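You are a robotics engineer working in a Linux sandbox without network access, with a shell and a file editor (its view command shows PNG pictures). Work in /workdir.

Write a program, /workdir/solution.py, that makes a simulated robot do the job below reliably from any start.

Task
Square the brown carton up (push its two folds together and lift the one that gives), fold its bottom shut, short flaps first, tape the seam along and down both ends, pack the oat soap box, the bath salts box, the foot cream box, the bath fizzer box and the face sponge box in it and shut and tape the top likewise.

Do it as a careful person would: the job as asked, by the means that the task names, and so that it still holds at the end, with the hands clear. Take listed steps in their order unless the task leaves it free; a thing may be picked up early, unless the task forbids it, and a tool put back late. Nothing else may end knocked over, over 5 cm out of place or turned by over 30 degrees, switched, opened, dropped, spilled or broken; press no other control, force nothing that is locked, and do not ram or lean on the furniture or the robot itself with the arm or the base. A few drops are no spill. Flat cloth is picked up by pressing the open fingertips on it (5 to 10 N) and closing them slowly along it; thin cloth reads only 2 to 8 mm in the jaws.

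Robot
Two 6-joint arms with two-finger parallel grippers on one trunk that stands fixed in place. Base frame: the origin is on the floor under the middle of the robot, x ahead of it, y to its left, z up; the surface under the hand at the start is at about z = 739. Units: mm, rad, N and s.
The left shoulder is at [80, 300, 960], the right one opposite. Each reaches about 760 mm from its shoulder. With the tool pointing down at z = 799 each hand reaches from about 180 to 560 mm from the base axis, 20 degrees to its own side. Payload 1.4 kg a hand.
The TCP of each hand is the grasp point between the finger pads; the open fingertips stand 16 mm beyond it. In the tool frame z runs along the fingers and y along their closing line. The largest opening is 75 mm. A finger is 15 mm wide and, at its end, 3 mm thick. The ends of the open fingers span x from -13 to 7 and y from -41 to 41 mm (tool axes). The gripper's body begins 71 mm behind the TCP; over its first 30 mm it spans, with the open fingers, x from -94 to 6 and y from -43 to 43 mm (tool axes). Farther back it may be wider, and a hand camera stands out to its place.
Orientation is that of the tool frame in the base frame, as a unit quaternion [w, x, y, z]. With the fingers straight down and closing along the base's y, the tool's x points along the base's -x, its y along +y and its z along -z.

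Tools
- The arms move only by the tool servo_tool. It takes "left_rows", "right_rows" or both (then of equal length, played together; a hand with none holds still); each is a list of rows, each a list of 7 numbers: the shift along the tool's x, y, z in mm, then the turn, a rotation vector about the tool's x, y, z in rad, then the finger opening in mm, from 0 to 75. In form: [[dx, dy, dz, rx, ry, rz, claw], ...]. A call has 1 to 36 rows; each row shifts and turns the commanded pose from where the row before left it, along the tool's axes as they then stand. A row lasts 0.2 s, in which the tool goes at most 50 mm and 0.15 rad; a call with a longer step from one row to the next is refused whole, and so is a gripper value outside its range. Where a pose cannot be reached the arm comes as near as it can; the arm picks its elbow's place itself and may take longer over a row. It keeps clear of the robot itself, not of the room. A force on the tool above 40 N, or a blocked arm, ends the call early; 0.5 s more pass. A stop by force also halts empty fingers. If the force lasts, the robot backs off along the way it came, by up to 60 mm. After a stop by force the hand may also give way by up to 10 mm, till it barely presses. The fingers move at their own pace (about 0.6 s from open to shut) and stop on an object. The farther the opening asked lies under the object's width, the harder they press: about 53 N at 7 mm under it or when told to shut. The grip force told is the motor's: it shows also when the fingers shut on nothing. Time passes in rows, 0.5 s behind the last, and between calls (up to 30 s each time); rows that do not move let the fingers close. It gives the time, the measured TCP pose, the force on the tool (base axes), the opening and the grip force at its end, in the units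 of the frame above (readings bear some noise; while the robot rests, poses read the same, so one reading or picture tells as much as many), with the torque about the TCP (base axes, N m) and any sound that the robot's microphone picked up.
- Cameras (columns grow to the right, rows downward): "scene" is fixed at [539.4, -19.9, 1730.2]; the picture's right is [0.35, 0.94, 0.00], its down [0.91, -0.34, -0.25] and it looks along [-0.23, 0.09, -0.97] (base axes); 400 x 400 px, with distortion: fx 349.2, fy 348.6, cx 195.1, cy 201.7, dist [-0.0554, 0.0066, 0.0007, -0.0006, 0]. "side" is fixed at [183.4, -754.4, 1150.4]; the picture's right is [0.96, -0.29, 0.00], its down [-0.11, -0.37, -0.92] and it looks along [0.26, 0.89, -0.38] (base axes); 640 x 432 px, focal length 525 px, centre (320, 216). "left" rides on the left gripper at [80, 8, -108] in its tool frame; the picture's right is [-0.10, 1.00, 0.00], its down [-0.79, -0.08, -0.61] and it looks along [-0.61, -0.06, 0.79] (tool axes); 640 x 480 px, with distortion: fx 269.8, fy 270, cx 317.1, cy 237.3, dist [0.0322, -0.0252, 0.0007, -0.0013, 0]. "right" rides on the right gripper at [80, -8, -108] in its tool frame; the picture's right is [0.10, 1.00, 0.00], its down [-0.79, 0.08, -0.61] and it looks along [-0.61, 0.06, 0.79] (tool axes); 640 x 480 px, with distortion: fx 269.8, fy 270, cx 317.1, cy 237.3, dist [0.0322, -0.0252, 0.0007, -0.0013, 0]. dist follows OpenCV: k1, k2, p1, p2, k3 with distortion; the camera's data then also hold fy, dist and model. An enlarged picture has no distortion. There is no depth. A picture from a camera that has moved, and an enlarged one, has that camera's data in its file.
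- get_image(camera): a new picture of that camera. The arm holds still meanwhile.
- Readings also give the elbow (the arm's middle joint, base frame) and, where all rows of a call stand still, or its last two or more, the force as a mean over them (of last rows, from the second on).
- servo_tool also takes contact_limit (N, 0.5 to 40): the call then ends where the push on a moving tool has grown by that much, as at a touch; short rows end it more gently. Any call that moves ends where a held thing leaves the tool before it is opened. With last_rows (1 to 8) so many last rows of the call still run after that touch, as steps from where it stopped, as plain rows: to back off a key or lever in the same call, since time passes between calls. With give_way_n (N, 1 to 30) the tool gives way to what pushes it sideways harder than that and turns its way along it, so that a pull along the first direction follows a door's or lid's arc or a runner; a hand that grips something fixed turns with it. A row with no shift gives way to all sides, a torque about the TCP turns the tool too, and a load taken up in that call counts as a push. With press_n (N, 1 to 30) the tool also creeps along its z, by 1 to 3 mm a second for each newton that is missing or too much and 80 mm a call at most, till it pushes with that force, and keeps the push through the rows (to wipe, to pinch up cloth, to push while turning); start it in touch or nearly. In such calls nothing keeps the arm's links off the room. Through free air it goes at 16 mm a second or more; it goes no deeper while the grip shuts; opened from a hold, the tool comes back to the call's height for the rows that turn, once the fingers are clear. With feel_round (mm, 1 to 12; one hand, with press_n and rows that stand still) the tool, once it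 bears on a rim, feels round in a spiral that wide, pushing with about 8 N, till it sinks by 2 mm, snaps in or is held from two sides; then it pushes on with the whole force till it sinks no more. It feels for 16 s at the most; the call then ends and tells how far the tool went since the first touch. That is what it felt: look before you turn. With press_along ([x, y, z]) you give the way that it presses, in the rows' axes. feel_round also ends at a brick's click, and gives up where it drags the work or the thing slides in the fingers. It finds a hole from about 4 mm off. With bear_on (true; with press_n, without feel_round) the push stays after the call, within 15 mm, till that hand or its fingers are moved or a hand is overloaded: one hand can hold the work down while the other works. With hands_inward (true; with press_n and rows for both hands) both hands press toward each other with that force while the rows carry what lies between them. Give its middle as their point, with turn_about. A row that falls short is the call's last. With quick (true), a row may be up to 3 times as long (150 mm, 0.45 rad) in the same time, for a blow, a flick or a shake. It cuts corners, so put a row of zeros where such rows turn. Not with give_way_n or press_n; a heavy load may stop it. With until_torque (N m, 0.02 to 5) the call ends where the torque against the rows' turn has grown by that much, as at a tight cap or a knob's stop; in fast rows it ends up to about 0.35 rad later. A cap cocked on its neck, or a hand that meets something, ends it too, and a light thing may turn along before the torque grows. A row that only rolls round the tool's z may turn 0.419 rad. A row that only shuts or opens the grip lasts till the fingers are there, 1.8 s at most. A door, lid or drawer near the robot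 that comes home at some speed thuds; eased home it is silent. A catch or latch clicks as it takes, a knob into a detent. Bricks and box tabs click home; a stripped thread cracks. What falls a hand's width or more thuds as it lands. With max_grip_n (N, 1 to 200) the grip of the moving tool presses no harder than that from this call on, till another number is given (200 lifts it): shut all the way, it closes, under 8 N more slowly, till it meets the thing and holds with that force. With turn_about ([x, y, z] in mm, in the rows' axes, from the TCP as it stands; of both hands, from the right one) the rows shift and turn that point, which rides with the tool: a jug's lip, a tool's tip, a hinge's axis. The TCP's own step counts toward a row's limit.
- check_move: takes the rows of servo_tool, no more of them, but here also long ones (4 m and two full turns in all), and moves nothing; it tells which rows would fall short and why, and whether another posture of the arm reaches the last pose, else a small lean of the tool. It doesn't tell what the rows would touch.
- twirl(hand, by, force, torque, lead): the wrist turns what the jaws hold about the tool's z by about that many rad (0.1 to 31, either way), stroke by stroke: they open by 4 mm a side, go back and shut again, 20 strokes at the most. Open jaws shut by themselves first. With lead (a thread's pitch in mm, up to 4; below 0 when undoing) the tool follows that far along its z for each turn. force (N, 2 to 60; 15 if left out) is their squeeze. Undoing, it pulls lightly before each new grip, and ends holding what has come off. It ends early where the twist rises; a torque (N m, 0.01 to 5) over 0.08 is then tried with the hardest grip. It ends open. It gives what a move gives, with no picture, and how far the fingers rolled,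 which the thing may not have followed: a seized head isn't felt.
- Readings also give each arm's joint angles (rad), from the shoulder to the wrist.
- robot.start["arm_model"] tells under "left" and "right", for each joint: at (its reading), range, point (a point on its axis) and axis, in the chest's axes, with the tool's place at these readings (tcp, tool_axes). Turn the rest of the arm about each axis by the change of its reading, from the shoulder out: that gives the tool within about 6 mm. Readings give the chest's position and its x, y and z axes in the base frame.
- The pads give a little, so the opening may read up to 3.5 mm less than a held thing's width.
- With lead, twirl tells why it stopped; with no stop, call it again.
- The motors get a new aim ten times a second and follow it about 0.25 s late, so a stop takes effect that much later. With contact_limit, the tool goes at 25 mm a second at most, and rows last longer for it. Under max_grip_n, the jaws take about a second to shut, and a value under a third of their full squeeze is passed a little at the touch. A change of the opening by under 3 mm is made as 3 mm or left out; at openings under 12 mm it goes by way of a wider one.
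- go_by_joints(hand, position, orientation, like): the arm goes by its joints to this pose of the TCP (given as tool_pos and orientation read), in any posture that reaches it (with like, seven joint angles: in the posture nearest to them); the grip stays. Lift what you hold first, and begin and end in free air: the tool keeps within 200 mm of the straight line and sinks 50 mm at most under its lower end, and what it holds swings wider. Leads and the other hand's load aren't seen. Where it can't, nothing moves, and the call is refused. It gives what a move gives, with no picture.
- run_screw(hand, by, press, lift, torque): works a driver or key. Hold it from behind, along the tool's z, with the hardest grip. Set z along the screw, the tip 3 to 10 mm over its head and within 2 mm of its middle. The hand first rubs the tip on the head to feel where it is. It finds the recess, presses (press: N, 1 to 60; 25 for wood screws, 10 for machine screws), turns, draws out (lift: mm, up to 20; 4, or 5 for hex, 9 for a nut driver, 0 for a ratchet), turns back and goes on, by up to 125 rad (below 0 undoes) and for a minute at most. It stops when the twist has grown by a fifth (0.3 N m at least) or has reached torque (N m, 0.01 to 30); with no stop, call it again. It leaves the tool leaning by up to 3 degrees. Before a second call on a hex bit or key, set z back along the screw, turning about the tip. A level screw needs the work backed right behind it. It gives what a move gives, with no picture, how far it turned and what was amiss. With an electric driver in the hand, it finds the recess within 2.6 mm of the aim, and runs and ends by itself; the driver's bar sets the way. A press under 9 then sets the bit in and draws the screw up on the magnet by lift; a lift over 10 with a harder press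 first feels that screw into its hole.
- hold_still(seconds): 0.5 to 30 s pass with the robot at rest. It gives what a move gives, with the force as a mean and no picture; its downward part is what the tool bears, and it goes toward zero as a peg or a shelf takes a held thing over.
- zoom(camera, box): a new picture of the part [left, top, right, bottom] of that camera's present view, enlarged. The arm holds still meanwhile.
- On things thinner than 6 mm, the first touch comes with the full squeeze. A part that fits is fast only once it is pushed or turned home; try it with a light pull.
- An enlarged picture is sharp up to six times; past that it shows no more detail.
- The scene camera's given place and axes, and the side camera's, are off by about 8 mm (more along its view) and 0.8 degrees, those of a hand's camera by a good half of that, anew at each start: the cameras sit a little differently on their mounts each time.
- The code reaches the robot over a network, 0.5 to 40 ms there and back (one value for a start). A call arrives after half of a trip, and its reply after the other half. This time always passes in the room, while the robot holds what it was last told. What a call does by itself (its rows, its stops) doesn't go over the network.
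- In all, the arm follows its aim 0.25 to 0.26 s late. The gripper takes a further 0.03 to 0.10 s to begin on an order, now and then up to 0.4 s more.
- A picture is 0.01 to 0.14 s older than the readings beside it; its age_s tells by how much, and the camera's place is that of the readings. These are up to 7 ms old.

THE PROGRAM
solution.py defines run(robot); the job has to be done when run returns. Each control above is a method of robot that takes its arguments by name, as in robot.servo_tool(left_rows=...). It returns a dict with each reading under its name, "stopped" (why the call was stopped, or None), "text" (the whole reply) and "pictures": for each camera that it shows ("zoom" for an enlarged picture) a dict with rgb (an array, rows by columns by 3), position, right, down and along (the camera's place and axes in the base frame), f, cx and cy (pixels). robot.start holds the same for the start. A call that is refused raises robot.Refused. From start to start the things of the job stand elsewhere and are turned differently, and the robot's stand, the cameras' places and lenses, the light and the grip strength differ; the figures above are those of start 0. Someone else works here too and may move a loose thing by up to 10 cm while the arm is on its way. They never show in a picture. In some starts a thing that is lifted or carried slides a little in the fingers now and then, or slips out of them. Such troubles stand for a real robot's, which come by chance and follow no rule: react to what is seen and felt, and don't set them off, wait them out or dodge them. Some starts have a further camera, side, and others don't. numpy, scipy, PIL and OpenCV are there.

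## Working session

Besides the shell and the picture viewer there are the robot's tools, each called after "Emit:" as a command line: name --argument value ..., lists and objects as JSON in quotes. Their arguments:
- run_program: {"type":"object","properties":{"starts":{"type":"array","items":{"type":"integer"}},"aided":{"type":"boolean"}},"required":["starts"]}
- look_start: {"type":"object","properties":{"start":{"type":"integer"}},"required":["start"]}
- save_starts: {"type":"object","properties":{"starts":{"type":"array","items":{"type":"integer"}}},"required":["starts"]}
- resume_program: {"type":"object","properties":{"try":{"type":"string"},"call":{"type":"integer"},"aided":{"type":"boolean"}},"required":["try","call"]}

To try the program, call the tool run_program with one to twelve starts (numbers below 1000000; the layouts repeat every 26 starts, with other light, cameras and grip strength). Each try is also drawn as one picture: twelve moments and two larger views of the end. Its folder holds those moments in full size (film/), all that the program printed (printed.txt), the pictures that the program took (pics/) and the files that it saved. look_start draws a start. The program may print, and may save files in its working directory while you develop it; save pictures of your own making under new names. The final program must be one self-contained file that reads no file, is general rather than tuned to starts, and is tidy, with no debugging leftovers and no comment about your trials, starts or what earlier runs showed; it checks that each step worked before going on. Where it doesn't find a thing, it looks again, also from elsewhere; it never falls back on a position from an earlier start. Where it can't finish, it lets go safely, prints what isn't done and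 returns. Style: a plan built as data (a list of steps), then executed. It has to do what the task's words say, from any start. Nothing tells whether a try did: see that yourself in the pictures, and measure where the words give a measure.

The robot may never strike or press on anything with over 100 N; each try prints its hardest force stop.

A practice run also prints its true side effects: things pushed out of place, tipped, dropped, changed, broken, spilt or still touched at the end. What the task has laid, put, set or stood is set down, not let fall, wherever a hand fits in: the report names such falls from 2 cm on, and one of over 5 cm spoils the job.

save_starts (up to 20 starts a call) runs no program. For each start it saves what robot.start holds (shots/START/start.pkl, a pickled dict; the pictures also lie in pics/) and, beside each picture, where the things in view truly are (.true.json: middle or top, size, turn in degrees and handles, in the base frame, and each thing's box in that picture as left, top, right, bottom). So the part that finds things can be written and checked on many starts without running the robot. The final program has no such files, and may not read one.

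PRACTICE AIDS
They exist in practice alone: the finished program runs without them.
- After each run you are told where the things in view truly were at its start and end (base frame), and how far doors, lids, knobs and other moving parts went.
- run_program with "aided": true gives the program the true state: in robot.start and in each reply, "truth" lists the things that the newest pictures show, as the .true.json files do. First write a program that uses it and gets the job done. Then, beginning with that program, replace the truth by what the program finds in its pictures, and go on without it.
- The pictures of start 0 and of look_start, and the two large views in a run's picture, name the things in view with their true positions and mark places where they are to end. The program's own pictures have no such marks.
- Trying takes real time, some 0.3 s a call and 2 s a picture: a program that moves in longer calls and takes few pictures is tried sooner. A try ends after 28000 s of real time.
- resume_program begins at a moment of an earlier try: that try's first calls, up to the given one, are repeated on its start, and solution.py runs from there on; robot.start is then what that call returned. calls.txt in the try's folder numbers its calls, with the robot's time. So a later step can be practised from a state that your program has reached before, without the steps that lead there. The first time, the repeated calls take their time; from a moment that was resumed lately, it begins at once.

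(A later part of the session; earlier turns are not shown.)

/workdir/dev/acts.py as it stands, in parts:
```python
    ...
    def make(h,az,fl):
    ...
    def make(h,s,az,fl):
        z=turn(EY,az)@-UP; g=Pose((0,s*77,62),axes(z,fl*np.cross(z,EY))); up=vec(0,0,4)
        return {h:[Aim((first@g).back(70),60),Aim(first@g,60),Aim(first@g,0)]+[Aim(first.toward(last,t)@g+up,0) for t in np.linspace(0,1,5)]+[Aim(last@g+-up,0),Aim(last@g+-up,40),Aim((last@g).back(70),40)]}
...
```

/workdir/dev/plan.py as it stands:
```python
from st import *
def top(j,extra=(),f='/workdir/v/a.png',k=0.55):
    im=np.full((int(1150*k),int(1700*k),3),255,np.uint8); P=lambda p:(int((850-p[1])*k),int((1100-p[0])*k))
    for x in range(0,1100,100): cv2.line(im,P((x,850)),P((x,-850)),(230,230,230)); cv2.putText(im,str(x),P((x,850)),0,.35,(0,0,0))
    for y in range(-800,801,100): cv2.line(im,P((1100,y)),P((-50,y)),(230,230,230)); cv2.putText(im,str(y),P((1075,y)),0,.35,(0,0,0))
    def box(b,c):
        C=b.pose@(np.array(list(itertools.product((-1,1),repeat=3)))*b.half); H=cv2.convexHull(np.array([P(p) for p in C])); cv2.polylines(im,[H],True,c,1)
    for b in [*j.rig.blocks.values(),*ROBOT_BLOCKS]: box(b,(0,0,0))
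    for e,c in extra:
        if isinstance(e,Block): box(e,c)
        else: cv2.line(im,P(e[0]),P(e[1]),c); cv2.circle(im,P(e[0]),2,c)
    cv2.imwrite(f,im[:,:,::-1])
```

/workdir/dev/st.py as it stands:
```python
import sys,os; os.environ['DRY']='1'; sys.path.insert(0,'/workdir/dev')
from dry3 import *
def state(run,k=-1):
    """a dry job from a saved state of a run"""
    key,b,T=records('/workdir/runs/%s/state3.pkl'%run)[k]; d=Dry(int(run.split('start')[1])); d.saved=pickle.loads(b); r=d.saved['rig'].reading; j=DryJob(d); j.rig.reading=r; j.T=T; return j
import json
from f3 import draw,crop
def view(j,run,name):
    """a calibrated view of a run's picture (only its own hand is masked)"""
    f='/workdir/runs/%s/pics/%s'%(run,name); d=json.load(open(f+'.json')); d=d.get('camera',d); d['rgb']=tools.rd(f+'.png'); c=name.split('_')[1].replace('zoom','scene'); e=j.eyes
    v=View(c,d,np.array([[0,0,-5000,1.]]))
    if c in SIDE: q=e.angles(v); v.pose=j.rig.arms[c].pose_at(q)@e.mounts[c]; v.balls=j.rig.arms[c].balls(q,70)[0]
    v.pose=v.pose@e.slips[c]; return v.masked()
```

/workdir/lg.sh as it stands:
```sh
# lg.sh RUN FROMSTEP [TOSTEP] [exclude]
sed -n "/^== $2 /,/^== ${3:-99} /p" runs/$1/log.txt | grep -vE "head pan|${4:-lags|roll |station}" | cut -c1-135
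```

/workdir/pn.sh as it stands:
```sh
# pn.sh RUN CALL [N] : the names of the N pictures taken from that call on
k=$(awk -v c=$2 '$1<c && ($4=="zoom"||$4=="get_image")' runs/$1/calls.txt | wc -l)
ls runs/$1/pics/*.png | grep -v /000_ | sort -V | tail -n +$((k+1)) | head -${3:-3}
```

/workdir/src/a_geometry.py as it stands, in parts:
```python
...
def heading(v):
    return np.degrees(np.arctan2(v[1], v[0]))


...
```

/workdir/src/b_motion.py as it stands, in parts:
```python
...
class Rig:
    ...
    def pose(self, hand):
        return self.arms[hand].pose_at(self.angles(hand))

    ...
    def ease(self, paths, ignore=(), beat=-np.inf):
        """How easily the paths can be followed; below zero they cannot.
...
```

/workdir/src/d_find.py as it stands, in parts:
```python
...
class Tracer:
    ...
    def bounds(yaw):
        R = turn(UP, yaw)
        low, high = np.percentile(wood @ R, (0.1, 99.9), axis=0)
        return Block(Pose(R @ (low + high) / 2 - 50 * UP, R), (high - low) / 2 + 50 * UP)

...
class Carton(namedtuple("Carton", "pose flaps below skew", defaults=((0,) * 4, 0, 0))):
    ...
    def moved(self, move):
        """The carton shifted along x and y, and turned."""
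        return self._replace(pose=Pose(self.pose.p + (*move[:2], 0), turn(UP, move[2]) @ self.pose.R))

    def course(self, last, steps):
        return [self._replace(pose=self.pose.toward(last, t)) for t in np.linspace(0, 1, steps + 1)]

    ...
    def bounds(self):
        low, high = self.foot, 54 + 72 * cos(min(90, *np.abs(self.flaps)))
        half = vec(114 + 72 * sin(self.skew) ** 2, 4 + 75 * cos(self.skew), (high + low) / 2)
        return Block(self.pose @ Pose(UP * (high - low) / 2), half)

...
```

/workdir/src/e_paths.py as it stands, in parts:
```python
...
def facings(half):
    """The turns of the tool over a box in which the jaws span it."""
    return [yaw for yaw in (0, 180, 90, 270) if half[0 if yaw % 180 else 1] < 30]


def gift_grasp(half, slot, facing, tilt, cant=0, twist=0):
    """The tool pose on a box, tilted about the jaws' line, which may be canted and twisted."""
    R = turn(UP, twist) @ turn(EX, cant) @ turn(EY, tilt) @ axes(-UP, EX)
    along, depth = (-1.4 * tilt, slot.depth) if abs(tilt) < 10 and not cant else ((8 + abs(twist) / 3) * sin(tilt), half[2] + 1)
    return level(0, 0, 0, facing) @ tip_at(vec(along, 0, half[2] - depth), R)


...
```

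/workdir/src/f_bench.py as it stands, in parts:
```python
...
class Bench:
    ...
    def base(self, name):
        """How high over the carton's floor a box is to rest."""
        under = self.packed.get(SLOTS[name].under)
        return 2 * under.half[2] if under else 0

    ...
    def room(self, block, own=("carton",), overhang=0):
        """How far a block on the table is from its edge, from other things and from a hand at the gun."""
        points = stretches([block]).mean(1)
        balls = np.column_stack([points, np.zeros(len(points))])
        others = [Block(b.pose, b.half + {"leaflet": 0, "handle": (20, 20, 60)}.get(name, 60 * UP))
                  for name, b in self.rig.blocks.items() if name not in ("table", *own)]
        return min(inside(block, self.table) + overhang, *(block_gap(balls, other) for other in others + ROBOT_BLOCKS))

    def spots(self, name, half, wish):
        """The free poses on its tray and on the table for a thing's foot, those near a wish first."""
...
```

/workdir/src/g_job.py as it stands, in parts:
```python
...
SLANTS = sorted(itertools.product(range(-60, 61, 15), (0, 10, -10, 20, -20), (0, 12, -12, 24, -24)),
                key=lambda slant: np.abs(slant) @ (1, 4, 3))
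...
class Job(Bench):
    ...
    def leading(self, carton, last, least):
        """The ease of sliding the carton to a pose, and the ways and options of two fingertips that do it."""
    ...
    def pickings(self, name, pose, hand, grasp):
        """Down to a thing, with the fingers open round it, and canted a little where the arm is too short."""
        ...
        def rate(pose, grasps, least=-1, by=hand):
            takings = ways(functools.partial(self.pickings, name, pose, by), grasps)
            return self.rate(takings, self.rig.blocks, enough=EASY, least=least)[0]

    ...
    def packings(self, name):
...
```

```bash
cd /workdir; sh lg.sh 128_start133 6 7 | cut -c1-220 | head -50; ls runs/128_start133/pics | tail -60 | grep png | head -12
```

```text
== 6 tape the bottom seam (718 s, #320)
  slide 0.28 (505,-115/135 [  0. -82. -22.] ((65 25 -50) (25 36 180))) 
   saw carton 505,-116 az136 sk0.9 f86,46,88,49 q62 | err 3,1,0 a-0.1 sk0.5 f87,45,87,46
  steadying the carton 0.37 (50 [-0.8  0.4 -0.5]) 
  relay 0.21 (0.1 461,-666/-96 [ 0.5  0.  -0.9]) 
   saw tape gun 680,-576 az-9 | err 5,-1,-1 a-0.2
  grip  ([2. 0. 0.] 21.8 55.6) 
  load  unseen 
  load  unseen 
   saw tape gun 461,-668 az-96 | err 5,-2,4 a-0.1
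   saw tape gun 460,-662 az-96 | err 5,4,4 a-0.3
   saw tape gun 460,-662 az-96 | err 5,4,4 a-0.3
  grip  ([-1.  1. -1.] 21.8 56.1) 
  load  (4.1 -1.1 -2.3 1.7) 
  holding the flaps 0.20 (45) 
#374 held L e[-11   8  -7] F[-1  1 18] w50 R e[-4 -3 -1] F[-1  0 -5] w22 c[ 503 -116  858] az136 w-89 th89.6 kb90 fb90 lb90 rb90
  >> heard: thud
  >> stopped in row 9 (right hand): the held thing left the tool; the commanded pose is now the measured one
tape the bottom seam along and down both ends: the tape gun has slipped from the fingers
  tips [49.7  1.9 21.1] [-178.6  -18.5  187.5] [686, 545]
#377 L e[0 0 0] F[1 0 2] w50 R e[0 0 0] F[ 0  0 -2] w0 c[ 510 -123  858] az135 w-89 th89.7 kb74 fb73 lb89 rb89
   saw carton 512,-122 az136 sk0.4 f88,52,89,55 q53,62 | err 3,1,0 a-0.1 sk0.4 f87,52,87,52
   saw tape gun NOTHING 
   saw tape gun NOTHING 
   saw tape gun NOTHING 
   saw tape gun NOTHING 
   saw tape gun NOTHING 
   saw tape gun NOTHING 
tape the bottom seam along and down both ends: the tape gun is not to be seen
  tips [ 468.5 -108.8  101.7] [ 80.7 296.2 121.6] [684, 673]
#420 L e[ 1 -1  0] F[1 0 1] w75 R e[0 0 2] F[ 0 -1  0] w75 c[ 509 -123  858] az136 w-89 th89.6 kb52 fb52 lb87 rb87
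   saw carton 511,-122 az136 sk0.7 f86,53,93,54 q59 | err 3,1,0 a-0.0 sk0.4 f87,52,87,52
   saw tape gun NOTHING 
   saw tape gun NOTHING 
   saw tape gun NOTHING 
   saw tape gun NOTHING 
   saw tape gun NOTHING 
   saw tape gun NOTHING 
tape the bottom seam along and down both ends: the tape gun is not to be seen
  tips [ 467.9 -108.8  101. ] [ 80.8 295.4 120.4] [684, 673]
#459 L e[ 1 -2  0] F[-1 -1  0] w75 R e[0 0 1] F[1 0 1] w75 c[ 509 -123  858] az136 w-89 th89.6 kb52 fb52 lb87 rb87
   saw carton 512,-121 az136 sk0.2 f85,53,93,52 q60 | err 3,1,0 a-0.4 sk0.4 f87,52,87,52
   saw tape gun NOTHING 
   saw tape gun NOTHING 
   saw tape gun NOTHING 
   saw tape gun NOTHING 
   saw tape gun NOTHING 
   saw tape gun NOTHING 
tape the bottom seam along and down both ends: the tape gun is not to be seen
  tips [ 469.2 -106.5  101.6] [ 78.  297.8 120.4] [684, 673]
580_scene.png
581_zoom.png
582_left.png
583_right.png
587_zoom.png
588_left.png
589_right.png
592_zoom.png
593_left.png
594_right.png
596_right.png
598_right.png
```

View /workdir/runs/128_start133/film.png

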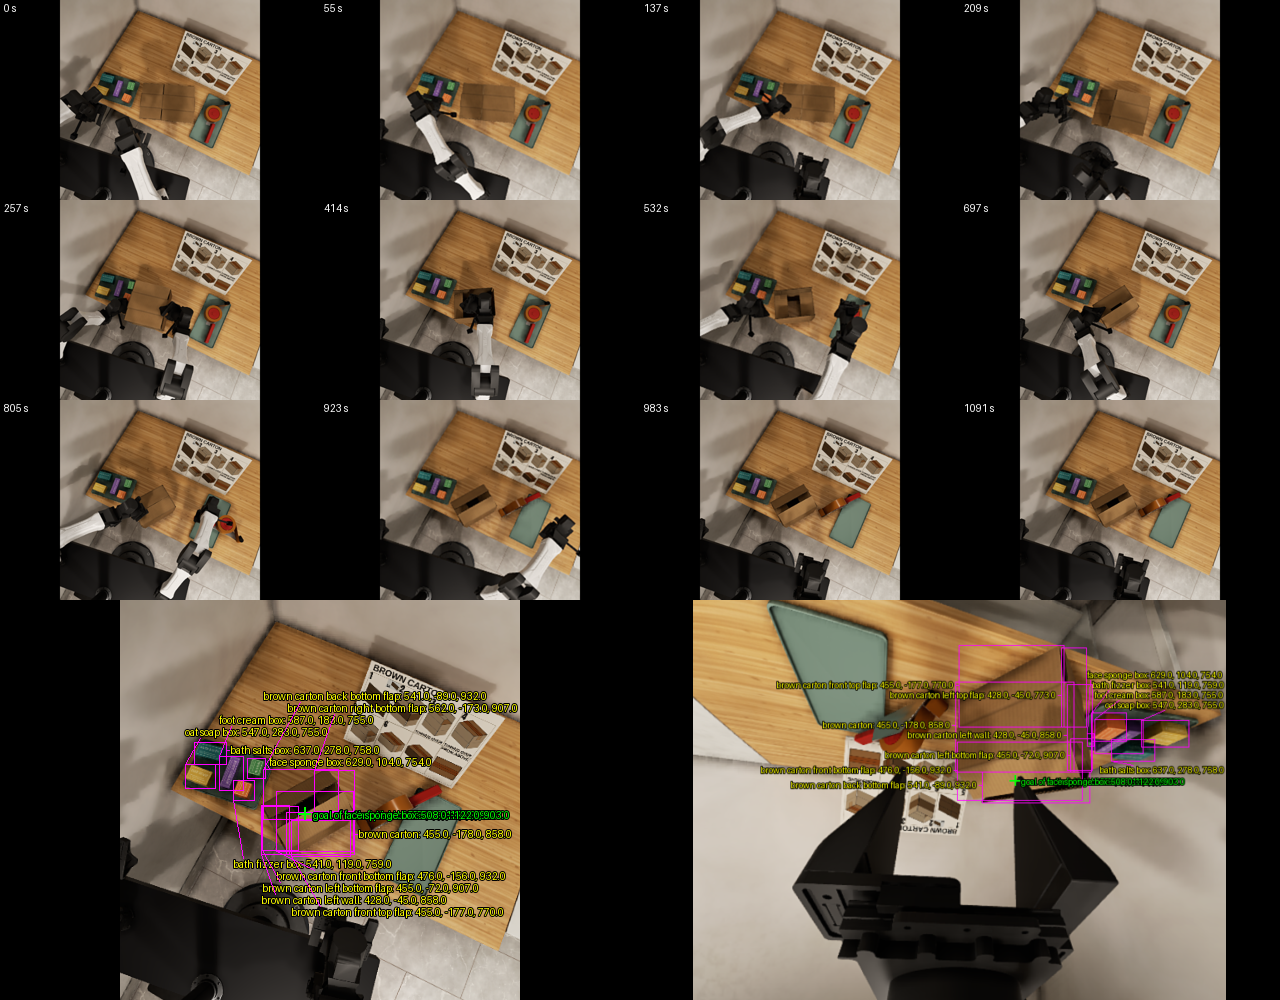

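```bash
cd /workdir && grep -l "tape gun has slipped" runs/*/log.txt | tr '\n' ' '; echo; grep -l "== 19" runs/*/log.txt | wc -l; sh pn.sh 128_start133 375 6; sed -n 375,379p runs/128_start133/calls.txt | cut -c1-200; grep -n "^def find_gun" -B42 -A48 src/d_find.py
```

```text
runs/089_start19/log.txt runs/093_start18/log.txt runs/104_start54/log.txt runs/104_start76/log.txt runs/128_start133/log.txt 
32
runs/128_start133/pics/412_scene.png
runs/128_start133/pics/415_zoom.png
runs/128_start133/pics/416_scene.png
runs/128_start133/pics/417_zoom.png
runs/128_start133/pics/418_left.png
runs/128_start133/pics/419_right.png
375 804.9 s get_image
376 807.9 s servo_tool
377 810.4 s servo_tool
378 810.4 s zoom
379 810.4 s get_image
240-    labels, _ = ndimage.label(ndimage.binary_opening(like > 0.5, iterations=2))
241-    areas = np.bincount(labels[labels > 0], minlength=1)
242-    wood = points[areas[labels] > areas.max() / 8]
243-    if len(wood) < 4000:
244-        raise Failed("the table is not in sight")
245-    bare = points[(like < 0.3) & (seen > 0)]
246-
247-    def bounds(yaw):
248-        R = turn(UP, yaw)
249-        low, high = np.percentile(wood @ R, (0.1, 99.9), axis=0)
250-        return Block(Pose(R @ (low + high) / 2 - 50 * UP, R), (high - low) / 2 + 50 * UP)
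251-
252-    def misfit(block):
253-        return (np.abs(block.pose.inverse() @ bare) < block.half)[:, :2].all(1).sum()
254-
255-    return min(map(bounds, range(-40, 50)), key=misfit)
256-
257-
258-def spot(views, tint, area, height, size, screens=()):
259-    """Where over an area most of a tint is seen at a height, and how much."""
260-    points = area.pose @ ground(-area.half, area.half, area.half[2] + height, 5)
261-    like = ndimage.uniform_filter(consensus(views, tint, points, screens)[0], int(size / 5))
262-    return points.reshape(-1, 3)[like.argmax()], like.max()
263-
264-
265-def find_gift(views, area, name, sizes, tray, screens, least=0.38):
266-    """A box that lies on an area, on the tray where there is one; the first of its sizes is the likeliest."""
267-    place, amount = spot(views, name, area, 4 + sizes[0][2] / 2, 30, screens)
268-    tracer, found = Tracer(views, name, screens), None
269-    for size in sizes if amount > 0.8 * least else ():
270-        for rise in (3, -4):
271-            guess = Pose(place + (rise + (size - sizes[0])[2] / 2) * UP)
272-            pose, support = tracer.locate(solid(size), guess, 60, range(0, 180, 10))
273-            if not tray or (np.abs(tray.pose.inverse() @ pose.p) < tray.half + 8)[:2].all():
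274-                break
275-        support *= min(1, 3 * len(tracer.support(solid(size)(pose))) / len(rim(*size / 2)))
276-        find_gift.support = support  # DEV
277-        if support > least:
278-            found, least = Block(pose, size / 2), support + 0.04
279-    return found
280-
281-
282:def find_gun(views, table, guess=None):
283-    """The tape gun, near a guess or anywhere on the table."""
284-    if guess:
285-        rough, reach, yaws, least = guess @ Pose(HUB), 36, range(-15, 16, 3), 0.55
286-    else:
287-        place, amount = spot(views, "tape gun", table, 35 + HUB[2], 55)
288-        rough, reach, yaws, least = Pose(place), 12, range(-180, 180, 3), 0.33 if amount > 0.4 else 1
289-    tracer = Tracer(views, "tape gun")
290-    hub, support = tracer.locate(lambda hub: gun_shape(hub @ Pose(-HUB)), rough, reach, yaws)
291-    gun = hub @ Pose(-HUB)
292-    handle, _ = consensus(views, "tape gun", gun @ (HANDLE + np.outer(range(-50, 51, 10), EX)))
293-    find_gun.support = support, handle.mean()  # DEV
294-    return gun if support > least and (guess or handle.mean() > 0.3) else None
295-
296-
297-def find_tray(views, size, guess):
298-    pose, _ = Tracer(views, "wood").locate(solid(size), guess, 48, range(0, 180, 4))
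299-    return solid(size)(pose)[0]
300-
301-
302-def find_leaflet(views, table):
303-    sheet = solid((298, 420, 0))
304-    guess = table.pose @ Pose(table.half * (-1, 1, 1) + (500, -550, 130), turn(EY, -60))
305-    for reach, swing in ((80, 12), (200, 40)):
306-        pose, support = Tracer(views).locate(sheet, guess, reach, range(-swing, swing + 1, 4), 10)
307-        if support > 0.55:
308-            break
309-    return Block(pose.back(25), vec(150, 212, 28))
310-
311-
312-def flat_shape(flat):
313-    """The flat carton and the two slots between its upper flaps."""
314-    slots = [Block(flat @ Pose((-35, s * 88, 4)), 37 * EY) for s in (-1, 1)]
315-    return [Block(flat, vec(186, 126, 4))] + slots
316-
317-
318-class Carton(namedtuple("Carton", "pose flaps below skew", defaults=((0,) * 4, 0, 0))):
319-    """The carton. Its x runs along the long walls, its z to the end that is worked on.
320-
321-    The flaps there go round from +x (short, long, short, long), in degrees inward;
322-    below is the angle of those at the other end, and skew how far it is from square.
323-    """
324-
325-    @property
326-    def top(self):
327-        return self.pose @ Pose(51 * UP)
328-
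329-    @property
330-    def foot(self):
```

```bash
cd /workdir && sh lg.sh 128_start1017 9 10 | cut -c1-200 | head -22; sh lg.sh 128_start171 14 16 | cut -c1-200 | grep -v "tips\|^#\|saw carton" | head -56;  sh lg.sh 128_start156 16 17 | cut -c1-200 | head -24
```

```text
== 9 pack the bath salts (1027 s, #475)
  packing the oat soap box -0.02 (0 -8 0 180 20) 
   saw oat soap box 546,279 az88 | err 10,7,1 a1.3
pack the bath salts box or the oat soap box: the oat soap box has been moved out of the hand's reach
  tips [359.4   2.  -15.5] [-245.1  133.4  174.2] [686, 623, 232]
#481 L e[ 0 -3  1] F[-1  0  0] w72 R e[-1 -1 -1] F[ 0 -1  0] w75 c[442 -81 802] az74 w89 th89.8 lb90 lt1
   saw carton 443,-80 az73 sk-0.3 f6,-1,-1,-1 q60 | err 1,1,2 a-0.3 sk-0.2 f1,1,0,1
   saw oat soap box NOTHING 
   saw oat soap box 541,275 az88 | err 5,3,1 a1.5
  packing the oat soap box -0.15 None 
pack the bath salts box or the oat soap box: the arms have no room for packing the oat soap box
  tips [233.9 226.5  94.9] [-246.7  131.8  175.5] [686, 620]
#508 L e[-1  2 -3] F[0 0 0] w75 R e[ 0 -1  1] F[-1  0 -2] w75 c[442 -81 802] az74 w89 th89.8 kb90 lb90 lt1
   saw carton 442,-82 az73 sk-0.7 f2,-1,1,0 q60 | err 1,0,2 a-0.2 sk-0.2 f1,1,0,1
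   saw oat soap box NOTHING 
   saw oat soap box 541,275 az88 | err 5,3,1 a1.2
  packing the oat soap box -0.15 None 
pack the bath salts box or the oat soap box: the arms have no room for packing the oat soap box
  tips [200.8 212.8  89.3] [-245.4  132.9  177. ] [686, 620]
#535 L e[-1  1 -4] F[ 1  0 -1] w75 R e[-1 -2  2] F[ 0 -1  0] w75 c[442 -81 802] az74 w89 th89.8 kb90 lb90 lt1
   saw carton 442,-82 az73 sk-0.5 f4,-1,1,-1 q60 | err 1,-1,2 a-0.2 sk-0.2 f1,1,0,1
   saw oat soap box NOTHING 
== 14 pack the face sponge (1292 s, #705)
  relay -0.03 (0.1 309,-199/-173 [-0.1 -0.7 -0.7]) 
   saw face sponge box 618,-95 az163 | err 0,6,1 a-2.4
   saw face sponge box 618,-94 az163 | err 0,7,1 a-2.2
   saw face sponge box 620,-92 az169 | err 2,9,1 a3.2
  grip  ([0. 2. 1.] 56.6 10.8) 
  load  (5.4 -0.4 0.5 0.4) 
  load  (-4.2 -0.4 0.1 -0) 
   saw face sponge box 309,-204 az16 | err -3,2,1 a1.9
  packing the face sponge box -0.07 (12 0 0 0 20) 
  >> left hand out of reach, approached as far as the arm can: row 12 (row 12: the arm would meet the other arm; short by 29.0 mm and 0
  >> refused left True 99 it found no way there; nothing moved
   saw face sponge box 308,-209 az12 | err -4,-3,1 a-2.7
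  >> left hand out of reach, approached as far as the arm can: row 5 (row 5: the arm would meet the other arm; short by 12.0 mm and 0.0
  >> refused left True 101 it found no way there; nothing moved
   saw face sponge box 311,-211 az107 | err -1,-5,1 a2.1
pack the face sponge box: the face sponge box has been moved out of the hand's reach
   saw face sponge box NOTHING 
   saw face sponge box 310,-204 az14 | err -2,2,1 a-0.2
  packing the face sponge box -0.02 (12 0 0 0 0) 
  >> left hand out of reach, approached as far as the arm can: row 10 (row 10: the arm would meet the other arm; short by 8.0 mm and 0.
  >> refused left True 8 it found no way there; nothing moved
   saw face sponge box 302,-208 az15 | err -10,-2,1 a1.0
pack the face sponge box: the face sponge box has been moved out of the hand's reach
  >> left hand out of reach, approached as far as the arm can: row 2 (row 2: the arm would meet the other arm; short by 16.0 mm and 0.0
  >> refused left True 446 it found no way there; nothing moved
  >> left hand out of reach, approached as far as the arm can: row 1 (row 1: the arm would meet the other arm; short by 38.0 mm and 0.0
   saw face sponge box NOTHING 
   saw face sponge box 310,-204 az15 | err -2,2,1 a0.1
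  packing the face sponge box -0.02 (12 0 0 180 20) 
  >> left hand out of reach, approached as far as the arm can: row 8 (row 8: the arm would meet the other arm; short by 7.0 mm and 0.01
  >> refused left True 7 it found no way there; nothing moved
   saw face sponge box 307,-207 az13 | err -5,-1,1 a-1.3
   saw face sponge box 302,-208 az13 | err -10,-2,1 a-1.9
   saw face sponge box 307,-207 az13 | err -5,-1,1 a-1.0
   saw face sponge box 307,-207 az13 | err -5,-1,1 a-1.4
  >> left hand out of reach, approached as far as the arm can: row 1 (row 1: the arm would meet the other arm; short by 10.0 mm and 0.0
   saw face sponge box 307,-207 az13 | err -5,-1,1 a-1.2
pack the face sponge box: the left hand has met something on its way
  >> left hand out of reach, approached as far as the arm can: row 2 (row 2: the arm would meet the other arm; short by 11.0 mm and 0.0
  >> refused left True 9 it found no way there; nothing moved
  >> left hand out of reach, approached as far as the arm can: row 2 (row 2: the arm would meet the other arm; short by 8.0 mm and 0.01
   saw face sponge box NOTHING 
   saw face sponge box 310,-204 az15 | err -2,2,1 a0.3
  packing the face sponge box -0.03 (12 0 0 180 0) 
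  >> left hand out of reach, approached as far as the arm can: row 11 (row 11: the arm would meet the other arm; short by 15.0 mm and 0
  >> refused left True 16 it found no way there; nothing moved
   saw face sponge box 303,-208 az16 | err -9,-2,1 a1.2
pack the face sponge box: the face sponge box has been moved out of the hand's reach
  >> left hand out of reach, approached as far as the arm can: row 2 (row 2: the arm would meet the other arm; short by 12.0 mm and 0.0
  >> refused left True 241 it found no way there; nothing moved
  >> left hand out of reach, approached as far as the arm can: row 1 (row 1: the arm would meet the other arm; short by 39.0 mm and 0.0
   saw face sponge box NOTHING 
   saw face sponge box 309,-205 az15 | err -3,1,1 a0.4
  relay 0.08 (0.1 306,-130/-83 [-0.3  0.  -1. ]) 
   saw face sponge box 310,-204 az15 | err -2,2,1 a0.2
== 16 fold the short top (1994 s, #1193)
  creasing a flap 0.22 (left 48 1 0) 
#1197 creased L e[ 0 -2  3] F[0 0 1] w3 c[ 314 -147  784] az57 w89 th89.8 kb90 fb90 lb90 rb90 ft-1 lt46
   saw carton 314,-148 az56 sk-0.6 f24,-1,1,-1 q53 | err 1,-2,3 a0.7 sk-0.2 f23,0,0,-1
  creasing a flap -0.02 (right -36 -1 44) 
#1212 creased R e[0 0 3] F[ 0 -1  1] w3 c[ 314 -147  784] az56 w89 th89.8 kb90 fb90 lb90 rb90 ft-1 lt23 rt46
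   saw carton 313,-148 az56 sk-0.6 f24,0,24,-1 q53 | err 0,-2,3 a-0.5 sk-0.2 f23,0,23,-1
  the short flaps -0.15 None 
fold the short top flaps in: the arms have no room for the short flaps
  tips [179.6 183.3 141. ] [-145.2  -19.1  197.4] [686, 434]
#1222 L e[ 0  3 -1] F[ 0  0 -1] w75 R e[2 1 1] F[ 0  2 -1] w40 c[ 313 -146  784] az57 w89 th89.8 fb90 lb90 rb90 ft-1 lt23 rt23
   saw carton 313,-148 az56 sk-0.6 f24,0,23,-2 q53 | err 0,-2,3 a-0.6 sk-0.2 f23,0,23,-1
  the short flaps -0.15 None 
fold the short top flaps in: the arms have no room for the short flaps
  tips [178.2 184.7 141.6] [-145.2  -19.5  197.4] [686, 434]
#1233 L e[-1  3 -1] F[-1 -1  0] w75 R e[2 1 1] F[0 2 1] w40 c[ 313 -146  784] az57 w89 th89.8 lb90 rb90 ft-1 lt23 rt23
   saw carton 313,-149 az56 sk-0.8 f24,0,23,-1 q53 | err 0,-2,3 a-0.6 sk-0.2 f23,0,23,-1
  the short flaps -0.15 None 
fold the short top flaps in: the arms have no room for the short flaps
  tips [178.8 184.5 141.7] [-145.1  -19.2  197.4] [686, 434]
#1244 L e[ 0  3 -1] F[0 0 0] w75 R e[2 1 1] F[0 1 0] w40 c[ 313 -146  784] az57 w89 th89.8 lb90 rb90 ft-1 lt23 rt23
   saw carton 313,-148 az56 sk-0.5 f24,0,23,-1 q53 | err 0,-2,3 a-0.6 sk-0.2 f23,0,23,-1
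  the short flaps -0.15 None 
fold the short top flaps in: the arms have no room for the short flaps
```

```bash
cd /workdir && cat lg.sh; grep -n "^==\|station\|slide" runs/128_start156/log.txt | cut -c1-130 | head -70; grep -n -A14 "^== 15" runs/128_start171/log.txt | cut -c1-160; cd dev; cat > t1.py <<'E'
from plan import *
ims=[]
for run in ('128_start156','128_start171','128_start1017'):
    j=state(run,-1); top(j,k=.4); ims.append(cv2.imread('/workdir/v/a.png')[60:440,80:600])
cv2.imwrite('/workdir/v/a.png',np.hstack(ims))
E
python3 t1.py
```

```text
# lg.sh RUN FROMSTEP [TOSTEP] [exclude]
sed -n "/^== $2 /,/^== ${3:-99} /p" runs/$1/log.txt | grep -vE "head pan|${4:-lags|roll |station}" | cut -c1-135
1:== 0 find the things on (1 s, #1)
14:== 1 push the carton's folds (135 s, #72)
15:  station -0.08 (402 -349 66.4 145) 
16:  slide 0.11 (369,-334/55 [140.  -3.  35.] ((40 0 75) (10 0 75))) 
19:  station -0.08 (392 -340 63.1 70) 
20:  slide 0.17 (392,-340/63 [140.  -3.  35.] ((40 0 75) (10 0 75))) 
23:  station -0.06 (396 -341 66.3 47) 
24:  slide 0.19 (388,-340/61 [140.  -3.  35.] ((40 0 75) (10 0 75))) 
27:  station -0.08 (384 -334 58.2 0) 
35:== 2 square the carton up (304 s, #144)
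44:== 3 stand it with its (360 s, #169)
45:  station 0.09 (391 -206 113 187) 
49:== 4 fold the short bottom (396 s, #184)
50:  station 0.23 (386 -196 113 0) 
57:  station 0.19 (388 -196 116 0) 
61:== 5 fold the long bottom (487 s, #229)
62:  station -0.02 (405 -222 137 73.5) 
63:  slide 0.19 (405,-221/137 [  0. -82. -22.] ((65 25 -50) (5 36 180))) 
66:  station 0.04 (405 -222 136 0) 
79:== 6 tape the bottom seam (642 s, #305)
80:  station 0.10 (406 -229 136 0) 
110:== 7 turn the carton over (806 s, #418)
111:  station -0.10 (308 -305 90.8 218) 
112:  slide 0.17 (402,-267/123 [60. 82. 10.] ((65 36 0) (5 36 180))) 
115:  station -0.08 (299 -328 95.2 177) 
116:  slide 0.26 (298,-328/95 [117.  35.  10.] ((25 36 0) (65 25 -50))) 
119:  station 0.07 (299 -326 95.6 0) 
124:  station -0.28 (347 -186 64 256) 
128:== 8 bring it within reach (1029 s, #499)
129:  station -0.13 (321 -156 56.7 58.4) 
130:  slide 0.09 (320,-156/56 [117. -35.  10.] ((25 36 0) (5 25 230))) 
133:  station -0.01 (323 -155 55.9 0) 
134:== 9 pack the bath salts (1101 s, #520)
153:== 10 slide it to the (1171 s, #571)
169:== 11 pack the other of (1198 s, #592)
286:== 12 slide it to the (1602 s, #899)
301:== 13 pack the foot cream (1619 s, #913)
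345:== 14 pack the face sponge (1767 s, #1019)
385:== 15 pack the bath fizzer (1928 s, #1141)
404:== 16 fold the short top (1994 s, #1193)
405:  station 0.11 (389 -210 112 208) 
406:  station -0.27 (402 -222 51.5 123) 
413:  station 0.11 (388 -208 112 208) 
414:  station -0.28 (419 -242 61 150) 
420:  station 0.11 (388 -208 112 208) 
421:  station -0.28 (404 -236 55.8 127) 
422:  station 0.11 (388 -208 112 208) 
423:  station -0.28 (403 -208 100 196) 
429:  station 0.11 (388 -209 112 208) 
430:  station -0.28 (416 -243 61.9 151) 
431:  station 0.11 (388 -209 112 208) 
432:  station -0.28 (402 -236 55.1 127) 
438:  station 0.11 (388 -188 116 205) 
439:  station -0.28 (414 -249 64.2 158) 
440:  station 0.11 (388 -188 116 205) 
441:  station -0.28 (413 -240 61.2 146) 
447:  station 0.11 (388 -209 112 208) 
448:  station -0.28 (403 -209 100 196) 
449:  station 0.11 (388 -209 112 208) 
450:  station -0.27 (402 -224 51 127) 
456:  station 0.11 (388 -199 113 202) 
457:  station -0.28 (405 -245 64.4 150) 
458:  station 0.11 (388 -199 113 202) 
459:  station -0.28 (386 -211 51.2 106) 
320:== 15 pack the bath fizzer (1620 s, #946)
321-  relay 0.08 (0.1 306,-130/-173 [-0.  -0.5 -0.9]) 
322-   saw bath fizzer box 533,-23 az60 | err 1,11,1 a-0.9
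323-pack the bath fizzer box: the bath fizzer box has been moved out of the hand's reach
324-  tips [158.2 258.8 174.8] [ -66.  -148.5   -8.7] [686, 619, 591, 298, 232]
325-#951 L e[0 0 1] F[0 0 0] w62 R e[-2 -2 -1] F[0 0 0] w70 c[415  26 798] az66 w87 th90.6 kb90 fb90 lb90 rb90 ft-2
326-   saw carton 414,29 az65 sk0.8 f1,1,-1,-3 q56 | err -1,3,2 a-0.4 sk0.6 f0,1,0,-2
327-   saw bath fizzer box NOTHING 
328-   saw bath fizzer box 532,-32 az150 | err 0,2,6 a-0.5
329-  packing the bath fizzer box -0.15 None 
330-pack the bath fizzer box: the arms have no room for packing the bath fizzer box
331-  tips [152.4  86.9 105.5] [-254.7  -54.2  100.8] [686, 620]
332-#976 L e[-2  0  1] F[-2 -1  2] w75 R e[-4  2  0] F[0 1 0] w75 c[416  26 797] az65 w89 th90.6 kb90 lb90 ft-2
333-   saw carton 414,29 az65 sk0.8 f5,1,-1,-3 q57 | err -1,3,2 a-0.4 sk0.6 f0,1,0,-2
334-   saw bath fizzer box NOTHING 
```

View /workdir/v/a.png

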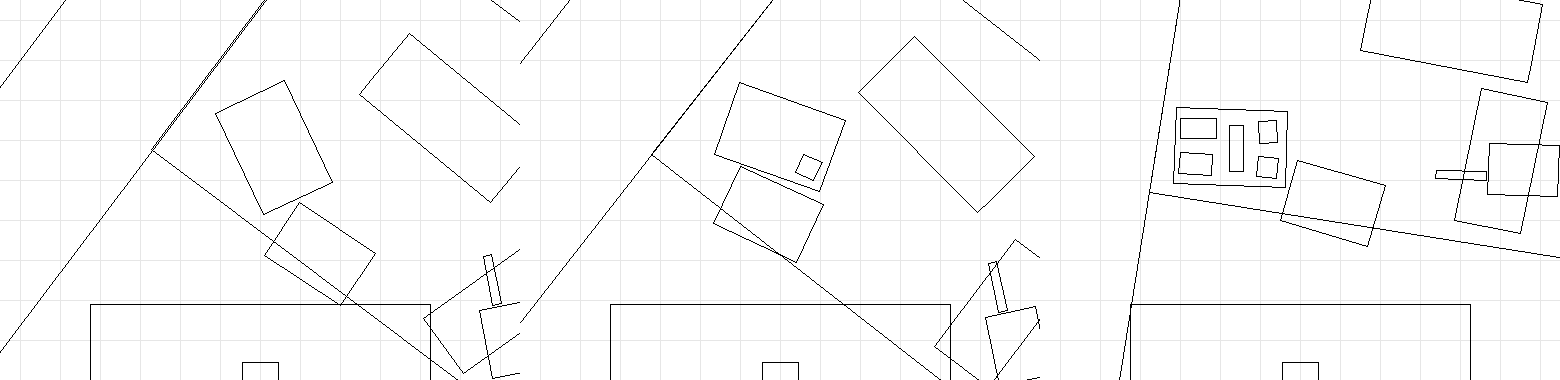

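```bash
cd /workdir/dev; cat > t1.py <<'E'
from plan import *
j=state('128_start156',-1); c=j.carton; print(c.pose.p,c.flaps)
for x,y,a in ((388,-208,112),(350,-178,84),(350,-178,56),(402,-222,51),(395,-178,84)):
    d=c.moved((x-c.pose.p[0],y-c.pose.p[1],a-heading(c.pose.R[:,0]))); e,g=j.leading(c,d.pose,-.4); print(x,y,a,'%.2f'%e,[round(j.room(s.bounds(),overhang=55)) for s in c.course(d.pose,4)],g and (g[0][0].make.args[3],g[1]))
    if g:
        for w,o in zip(*g): p=w.make(*o); why(j.rig,{h:v[:3]+v[-3:] for h,v in p.items()}); print('    ease %.2f'%j.rig.ease(p,('carton','table','other arm')))
E
timeout 250 python3 t1.py; grep -n "^def sliding" -A22 ../src/e_paths.py
```

```text
[ 314.  -150.1  787.1] (np.float64(1.3072353385955893), np.float64(-0.8672655977537993), np.float64(1.4666753489325337), np.float64(-1.3628818445492115))
388 -208 112 -0.15 [-5, 4, 3, 10, 23] (array([117., -35.,  10.]), [(25, 36, 0), (5, 25, 230)])
    left 0.43:reach 0.51:reach 0.51:reach 0.49:near0 0.71:0 0.76:0
    ease 0.43
    right 0.20:0 0.20:0 0.27:0 0.17:reach 0.12:reach -0.13:j3
    ease -0.15
350 -178 84 -0.13 [-5, 7, 4, 3, 3] (array([117., -35.,  10.]), [(25, 36, 0), (5, 31, 213)])
    left 0.43:reach 0.51:reach 0.51:reach 0.49:near0 0.94:reach 0.92:reach
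    ease 0.43
    right 0.13:0 0.11:0 0.11:0 0.45:near0 0.73:j3 0.52:j3
    ease -0.13
350 -178 56 -0.13 [-5, 4, 2, -3, -8] (array([117., -35.,  10.]), [(45, 36, 0), (5, 31, 213)])
    left 0.79:j4 0.82:j4 0.69:near0 0.49:near0 0.70:reach 0.64:reach
    ease 0.49
    right 0.13:0 0.11:0 0.11:0 0.40:0 0.31:0 0.59:j2
    ease -0.13
402 -222 51 -0.17 [-5, 0, -12, -18, -11] (array([117., -35.,  10.]), [(65, 31, -33), (5, 31, 213)])
    left 0.78:j3 0.59:j3 0.59:j3 0.44:gift t 0.39:gift t 0.47:reach
    ease 0.39
    right 0.13:0 0.11:0 0.11:0 0.45:near0 0.70:j2 0.77:j2
    ease -0.13
395 -178 84 -0.40 [-5, -3, -17, -28, -37] None
17:def sliding(body, course, hand, point, out, force, lean, tilt, roll):
18-    """One of two fingertips that lead a body through some poses; it bears on a point of a face.
19-
20-    The fingers are tilted toward that face, and rolled from where their flat side would meet it.
21-    """
22-    def aim(at, gap, lift, push):
23-        normal, R = at.R @ out, leaning(hand, at @ point, lean)
24-        if tilt:
25-            R = axes(-normal, np.cross(normal, R[:, 2])) @ turn(EX, tilt - 90)
26-        near = [body._replace(pose=at @ course[0].inverse() @ body.pose)]
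27-        return Aim(tip_at(at @ point + gap * normal + lift * UP, R @ turn(UP, roll)), 0, -push * normal, near)
28-
29-    first = [aim(course[0], *step) for step in ((30, 50, 0), (12, 0, 0), (5, 0, 0), (0, 0, 2))]
30-    last = [aim(course[-1], *step) for step in ((12, 0, 0), (30, 50, 0))]
31-    return {hand: first + [aim(at, 0, 0, force) for at in course] + last}
32-
33-
34-def squaring(carton, trays, hand, along, lean, ahead, crease=9):
35-    """Down beside both folds, into them, up with the right one, and on till the carton is square.
36-
37-    While it is flat, one right fingertip stands on the table and the other is as high as the crease.
38-    Once it has opened, the right fingers straddle the fold and roll with it, lest it wedge between them.
39-    The left ones slide up to their fold nearly upright, as a leaning tip would dig in, and then lean away
```

```bash
cd /workdir/dev; sed -n 278,302p ../src/g_job.py; cat > t2.py <<'E'
from plan import *
j=state('128_start1017',-1); rig=j.rig; L=rig.arms['left']; print('reach',L.reach,REACH,L.base.p,np.degrees(L.offsets).round(1))
for name in ('oat soap box','bath salts box'):
  pose,half=rig.blocks[name]; print(name,pose.p)
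  res=[]
  for slant in SLANTS:
    for facing in facings(half):
        g=gift_grasp(half,SLOTS[name],facing,*slant); p=j.pickings(name,pose,'left',g); res.append((rig.ease(p,(*rig.blocks,'other arm')),slant,facing,p))
  res.sort(key=lambda r:-r[0])
  for r in res[:4]: print('%.2f'%r[0],r[1:3],end=''); why(rig,r[3])
  S=list(j.spots(name,half,vec(400,260,0))); print('spots',len(S),sorted({tuple(s.p[:2].round().astype(int).tolist()) for s in S}))
  e,o,p=j.rate(j.packings(name),rig.blocks); print(e,o); why(rig,p)
E
timeout 250 python3 t2.py
```

```text
    def relay(self, name, hand, grasps, places, later, least=-0.2):
        """Move a thing to one of some places, if the hand that needs it can take it there in a later grasp."""
        def rate(pose, grasps, least=-1, by=hand):
            takings = ways(functools.partial(self.pickings, name, pose, by), grasps)
            return self.rate(takings, self.rig.blocks, enough=EASY, least=least)[0]

        eases = np.minimum([rate(self.place(name), [grasp]) for grasp in grasps], 0.1)
        likely = [k for k in np.argsort(-eases, kind="stable")[:4 if name in GIFTS else 10] if eases[k] >= -0.15]
        best, choice = least, None
        for place in places:
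            then = rate(place, later, best, PACKER if name in GIFTS else "right")
            for k in likely if then > best else ():
                ease = min(then, rate(place, [squared(grasps[k])], best), EASY) + eases[k] - max(eases)
                if ease > best:
                    best, choice = ease, (grasps[k], place)
            if best >= 0.2:
                break
        if choice:
            self.note("relay", ease=best, option=(max(eases), choice[1], choice[0].R))  # DEV
            self.take(name, hand, choice[0])
            self.set_down(hand, choice[1])

    # ------------------------------------------------------------ squaring

reach 492.1358573360816 512 [34.9  8.5 -7.6] [-0.1  0.4 -0.3  6.3 -1.3  0.8]
oat soap box [539.2 260.5 774. ]
0.44 ((45, 0, -24), 180)    left 0.44:reach 0.25:oat so 0.05:oat so
0.37 ((30, 0, -24), 180)    left 0.37:reach 0.27:oat so 0.08:oat so
0.36 ((0, -10, 12), 0)    left 0.21:wall 0.19:wall 0.05:gift t
0.36 ((-15, -10, 0), 0)    left 0.39:reach 0.28:oat so 0.05:gift t
spots 1242 [(443, -259), (540, -222), (584, -229), (588, -203), (592, -178), (597, -152), (601, -126), (605, -101), (609, -75), (613, -49), (633, -210), (637, -185), (641, -159), (645, -133), (649, -108), (653, -82), (657, -56), (661, -31), (685, -166), (690, -140), (694, -115), (698, -89), (702, -63), (706, -38), (710, -12), (730, 116), (734, 142), (738, -122), (738, 168), (742, -96), (742, 194), (746, -70), (746, 219), (750, -45), (751, 245), (754, -19), (758, 7), (762, 32), (767, 58), (771, 84), (775, 109), (779, 135), (783, 161), (787, 186), (791, -77), (791, 212), (795, -52), (795, 238), (799, -26), (803, 0), (807, 25), (811, 51), (815, 77), (819, 102), (823, 128), (827, 154), (831, 179), (835, 205), (839, 231)]
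-0.01824357453254262 (0, -8, 0, 180, 20)
    left 0.15:reach 0.10:gift t 0.02:j5 0.01:j5 0.00:j5 -0.02:j5 -0.02:j5
bath salts box [628.3 254.3 777. ]
0.21 ((15, 20, 0), 180)    left 0.23:reach 0.26:reach -0.01:gift t
0.21 ((15, 20, -12), 180)    left 0.28:reach 0.27:bath s -0.01:gift t
0.21 ((15, 20, -24), 180)    left 0.30:reach 0.24:bath s -0.01:gift t
0.19 ((0, 20, 12), 180)    left 0.19:wall 0.15:wall -0.01:gift t
spots 1232 [(443, -259), (540, -222), (584, -229), (588, -203), (592, -178), (597, -152), (601, -126), (605, -101), (609, -75), (613, -49), (617, -24), (633, -210), (637, -185), (641, -159), (645, -133), (649, -108), (653, -82), (657, -56), (661, -31), (685, -166), (690, -140), (694, -115), (698, -89), (702, -63), (706, -38), (710, -12), (730, 116), (734, 142), (738, -122), (738, 168), (742, -96), (742, 194), (746, -70), (746, 219), (750, -45), (751, 245), (754, -19), (758, 7), (762, 32), (767, 58), (771, 84), (775, 109), (779, 135), (783, 161), (787, 186), (791, -77), (791, 212), (795, -52), (795, 238), (799, -26), (803, 0), (807, 25), (811, 51), (815, 77), (819, 102), (823, 128), (827, 154), (831, 179), (835, 205), (839, 231)]
-0.02361100618605368 (12, 0, 180, 180, 20)
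    left -0.02:reach -0.02:near2 -0.01:j5 -0.02:j5 -0.02:j5 -0.01:j5 -0.01:j5
```

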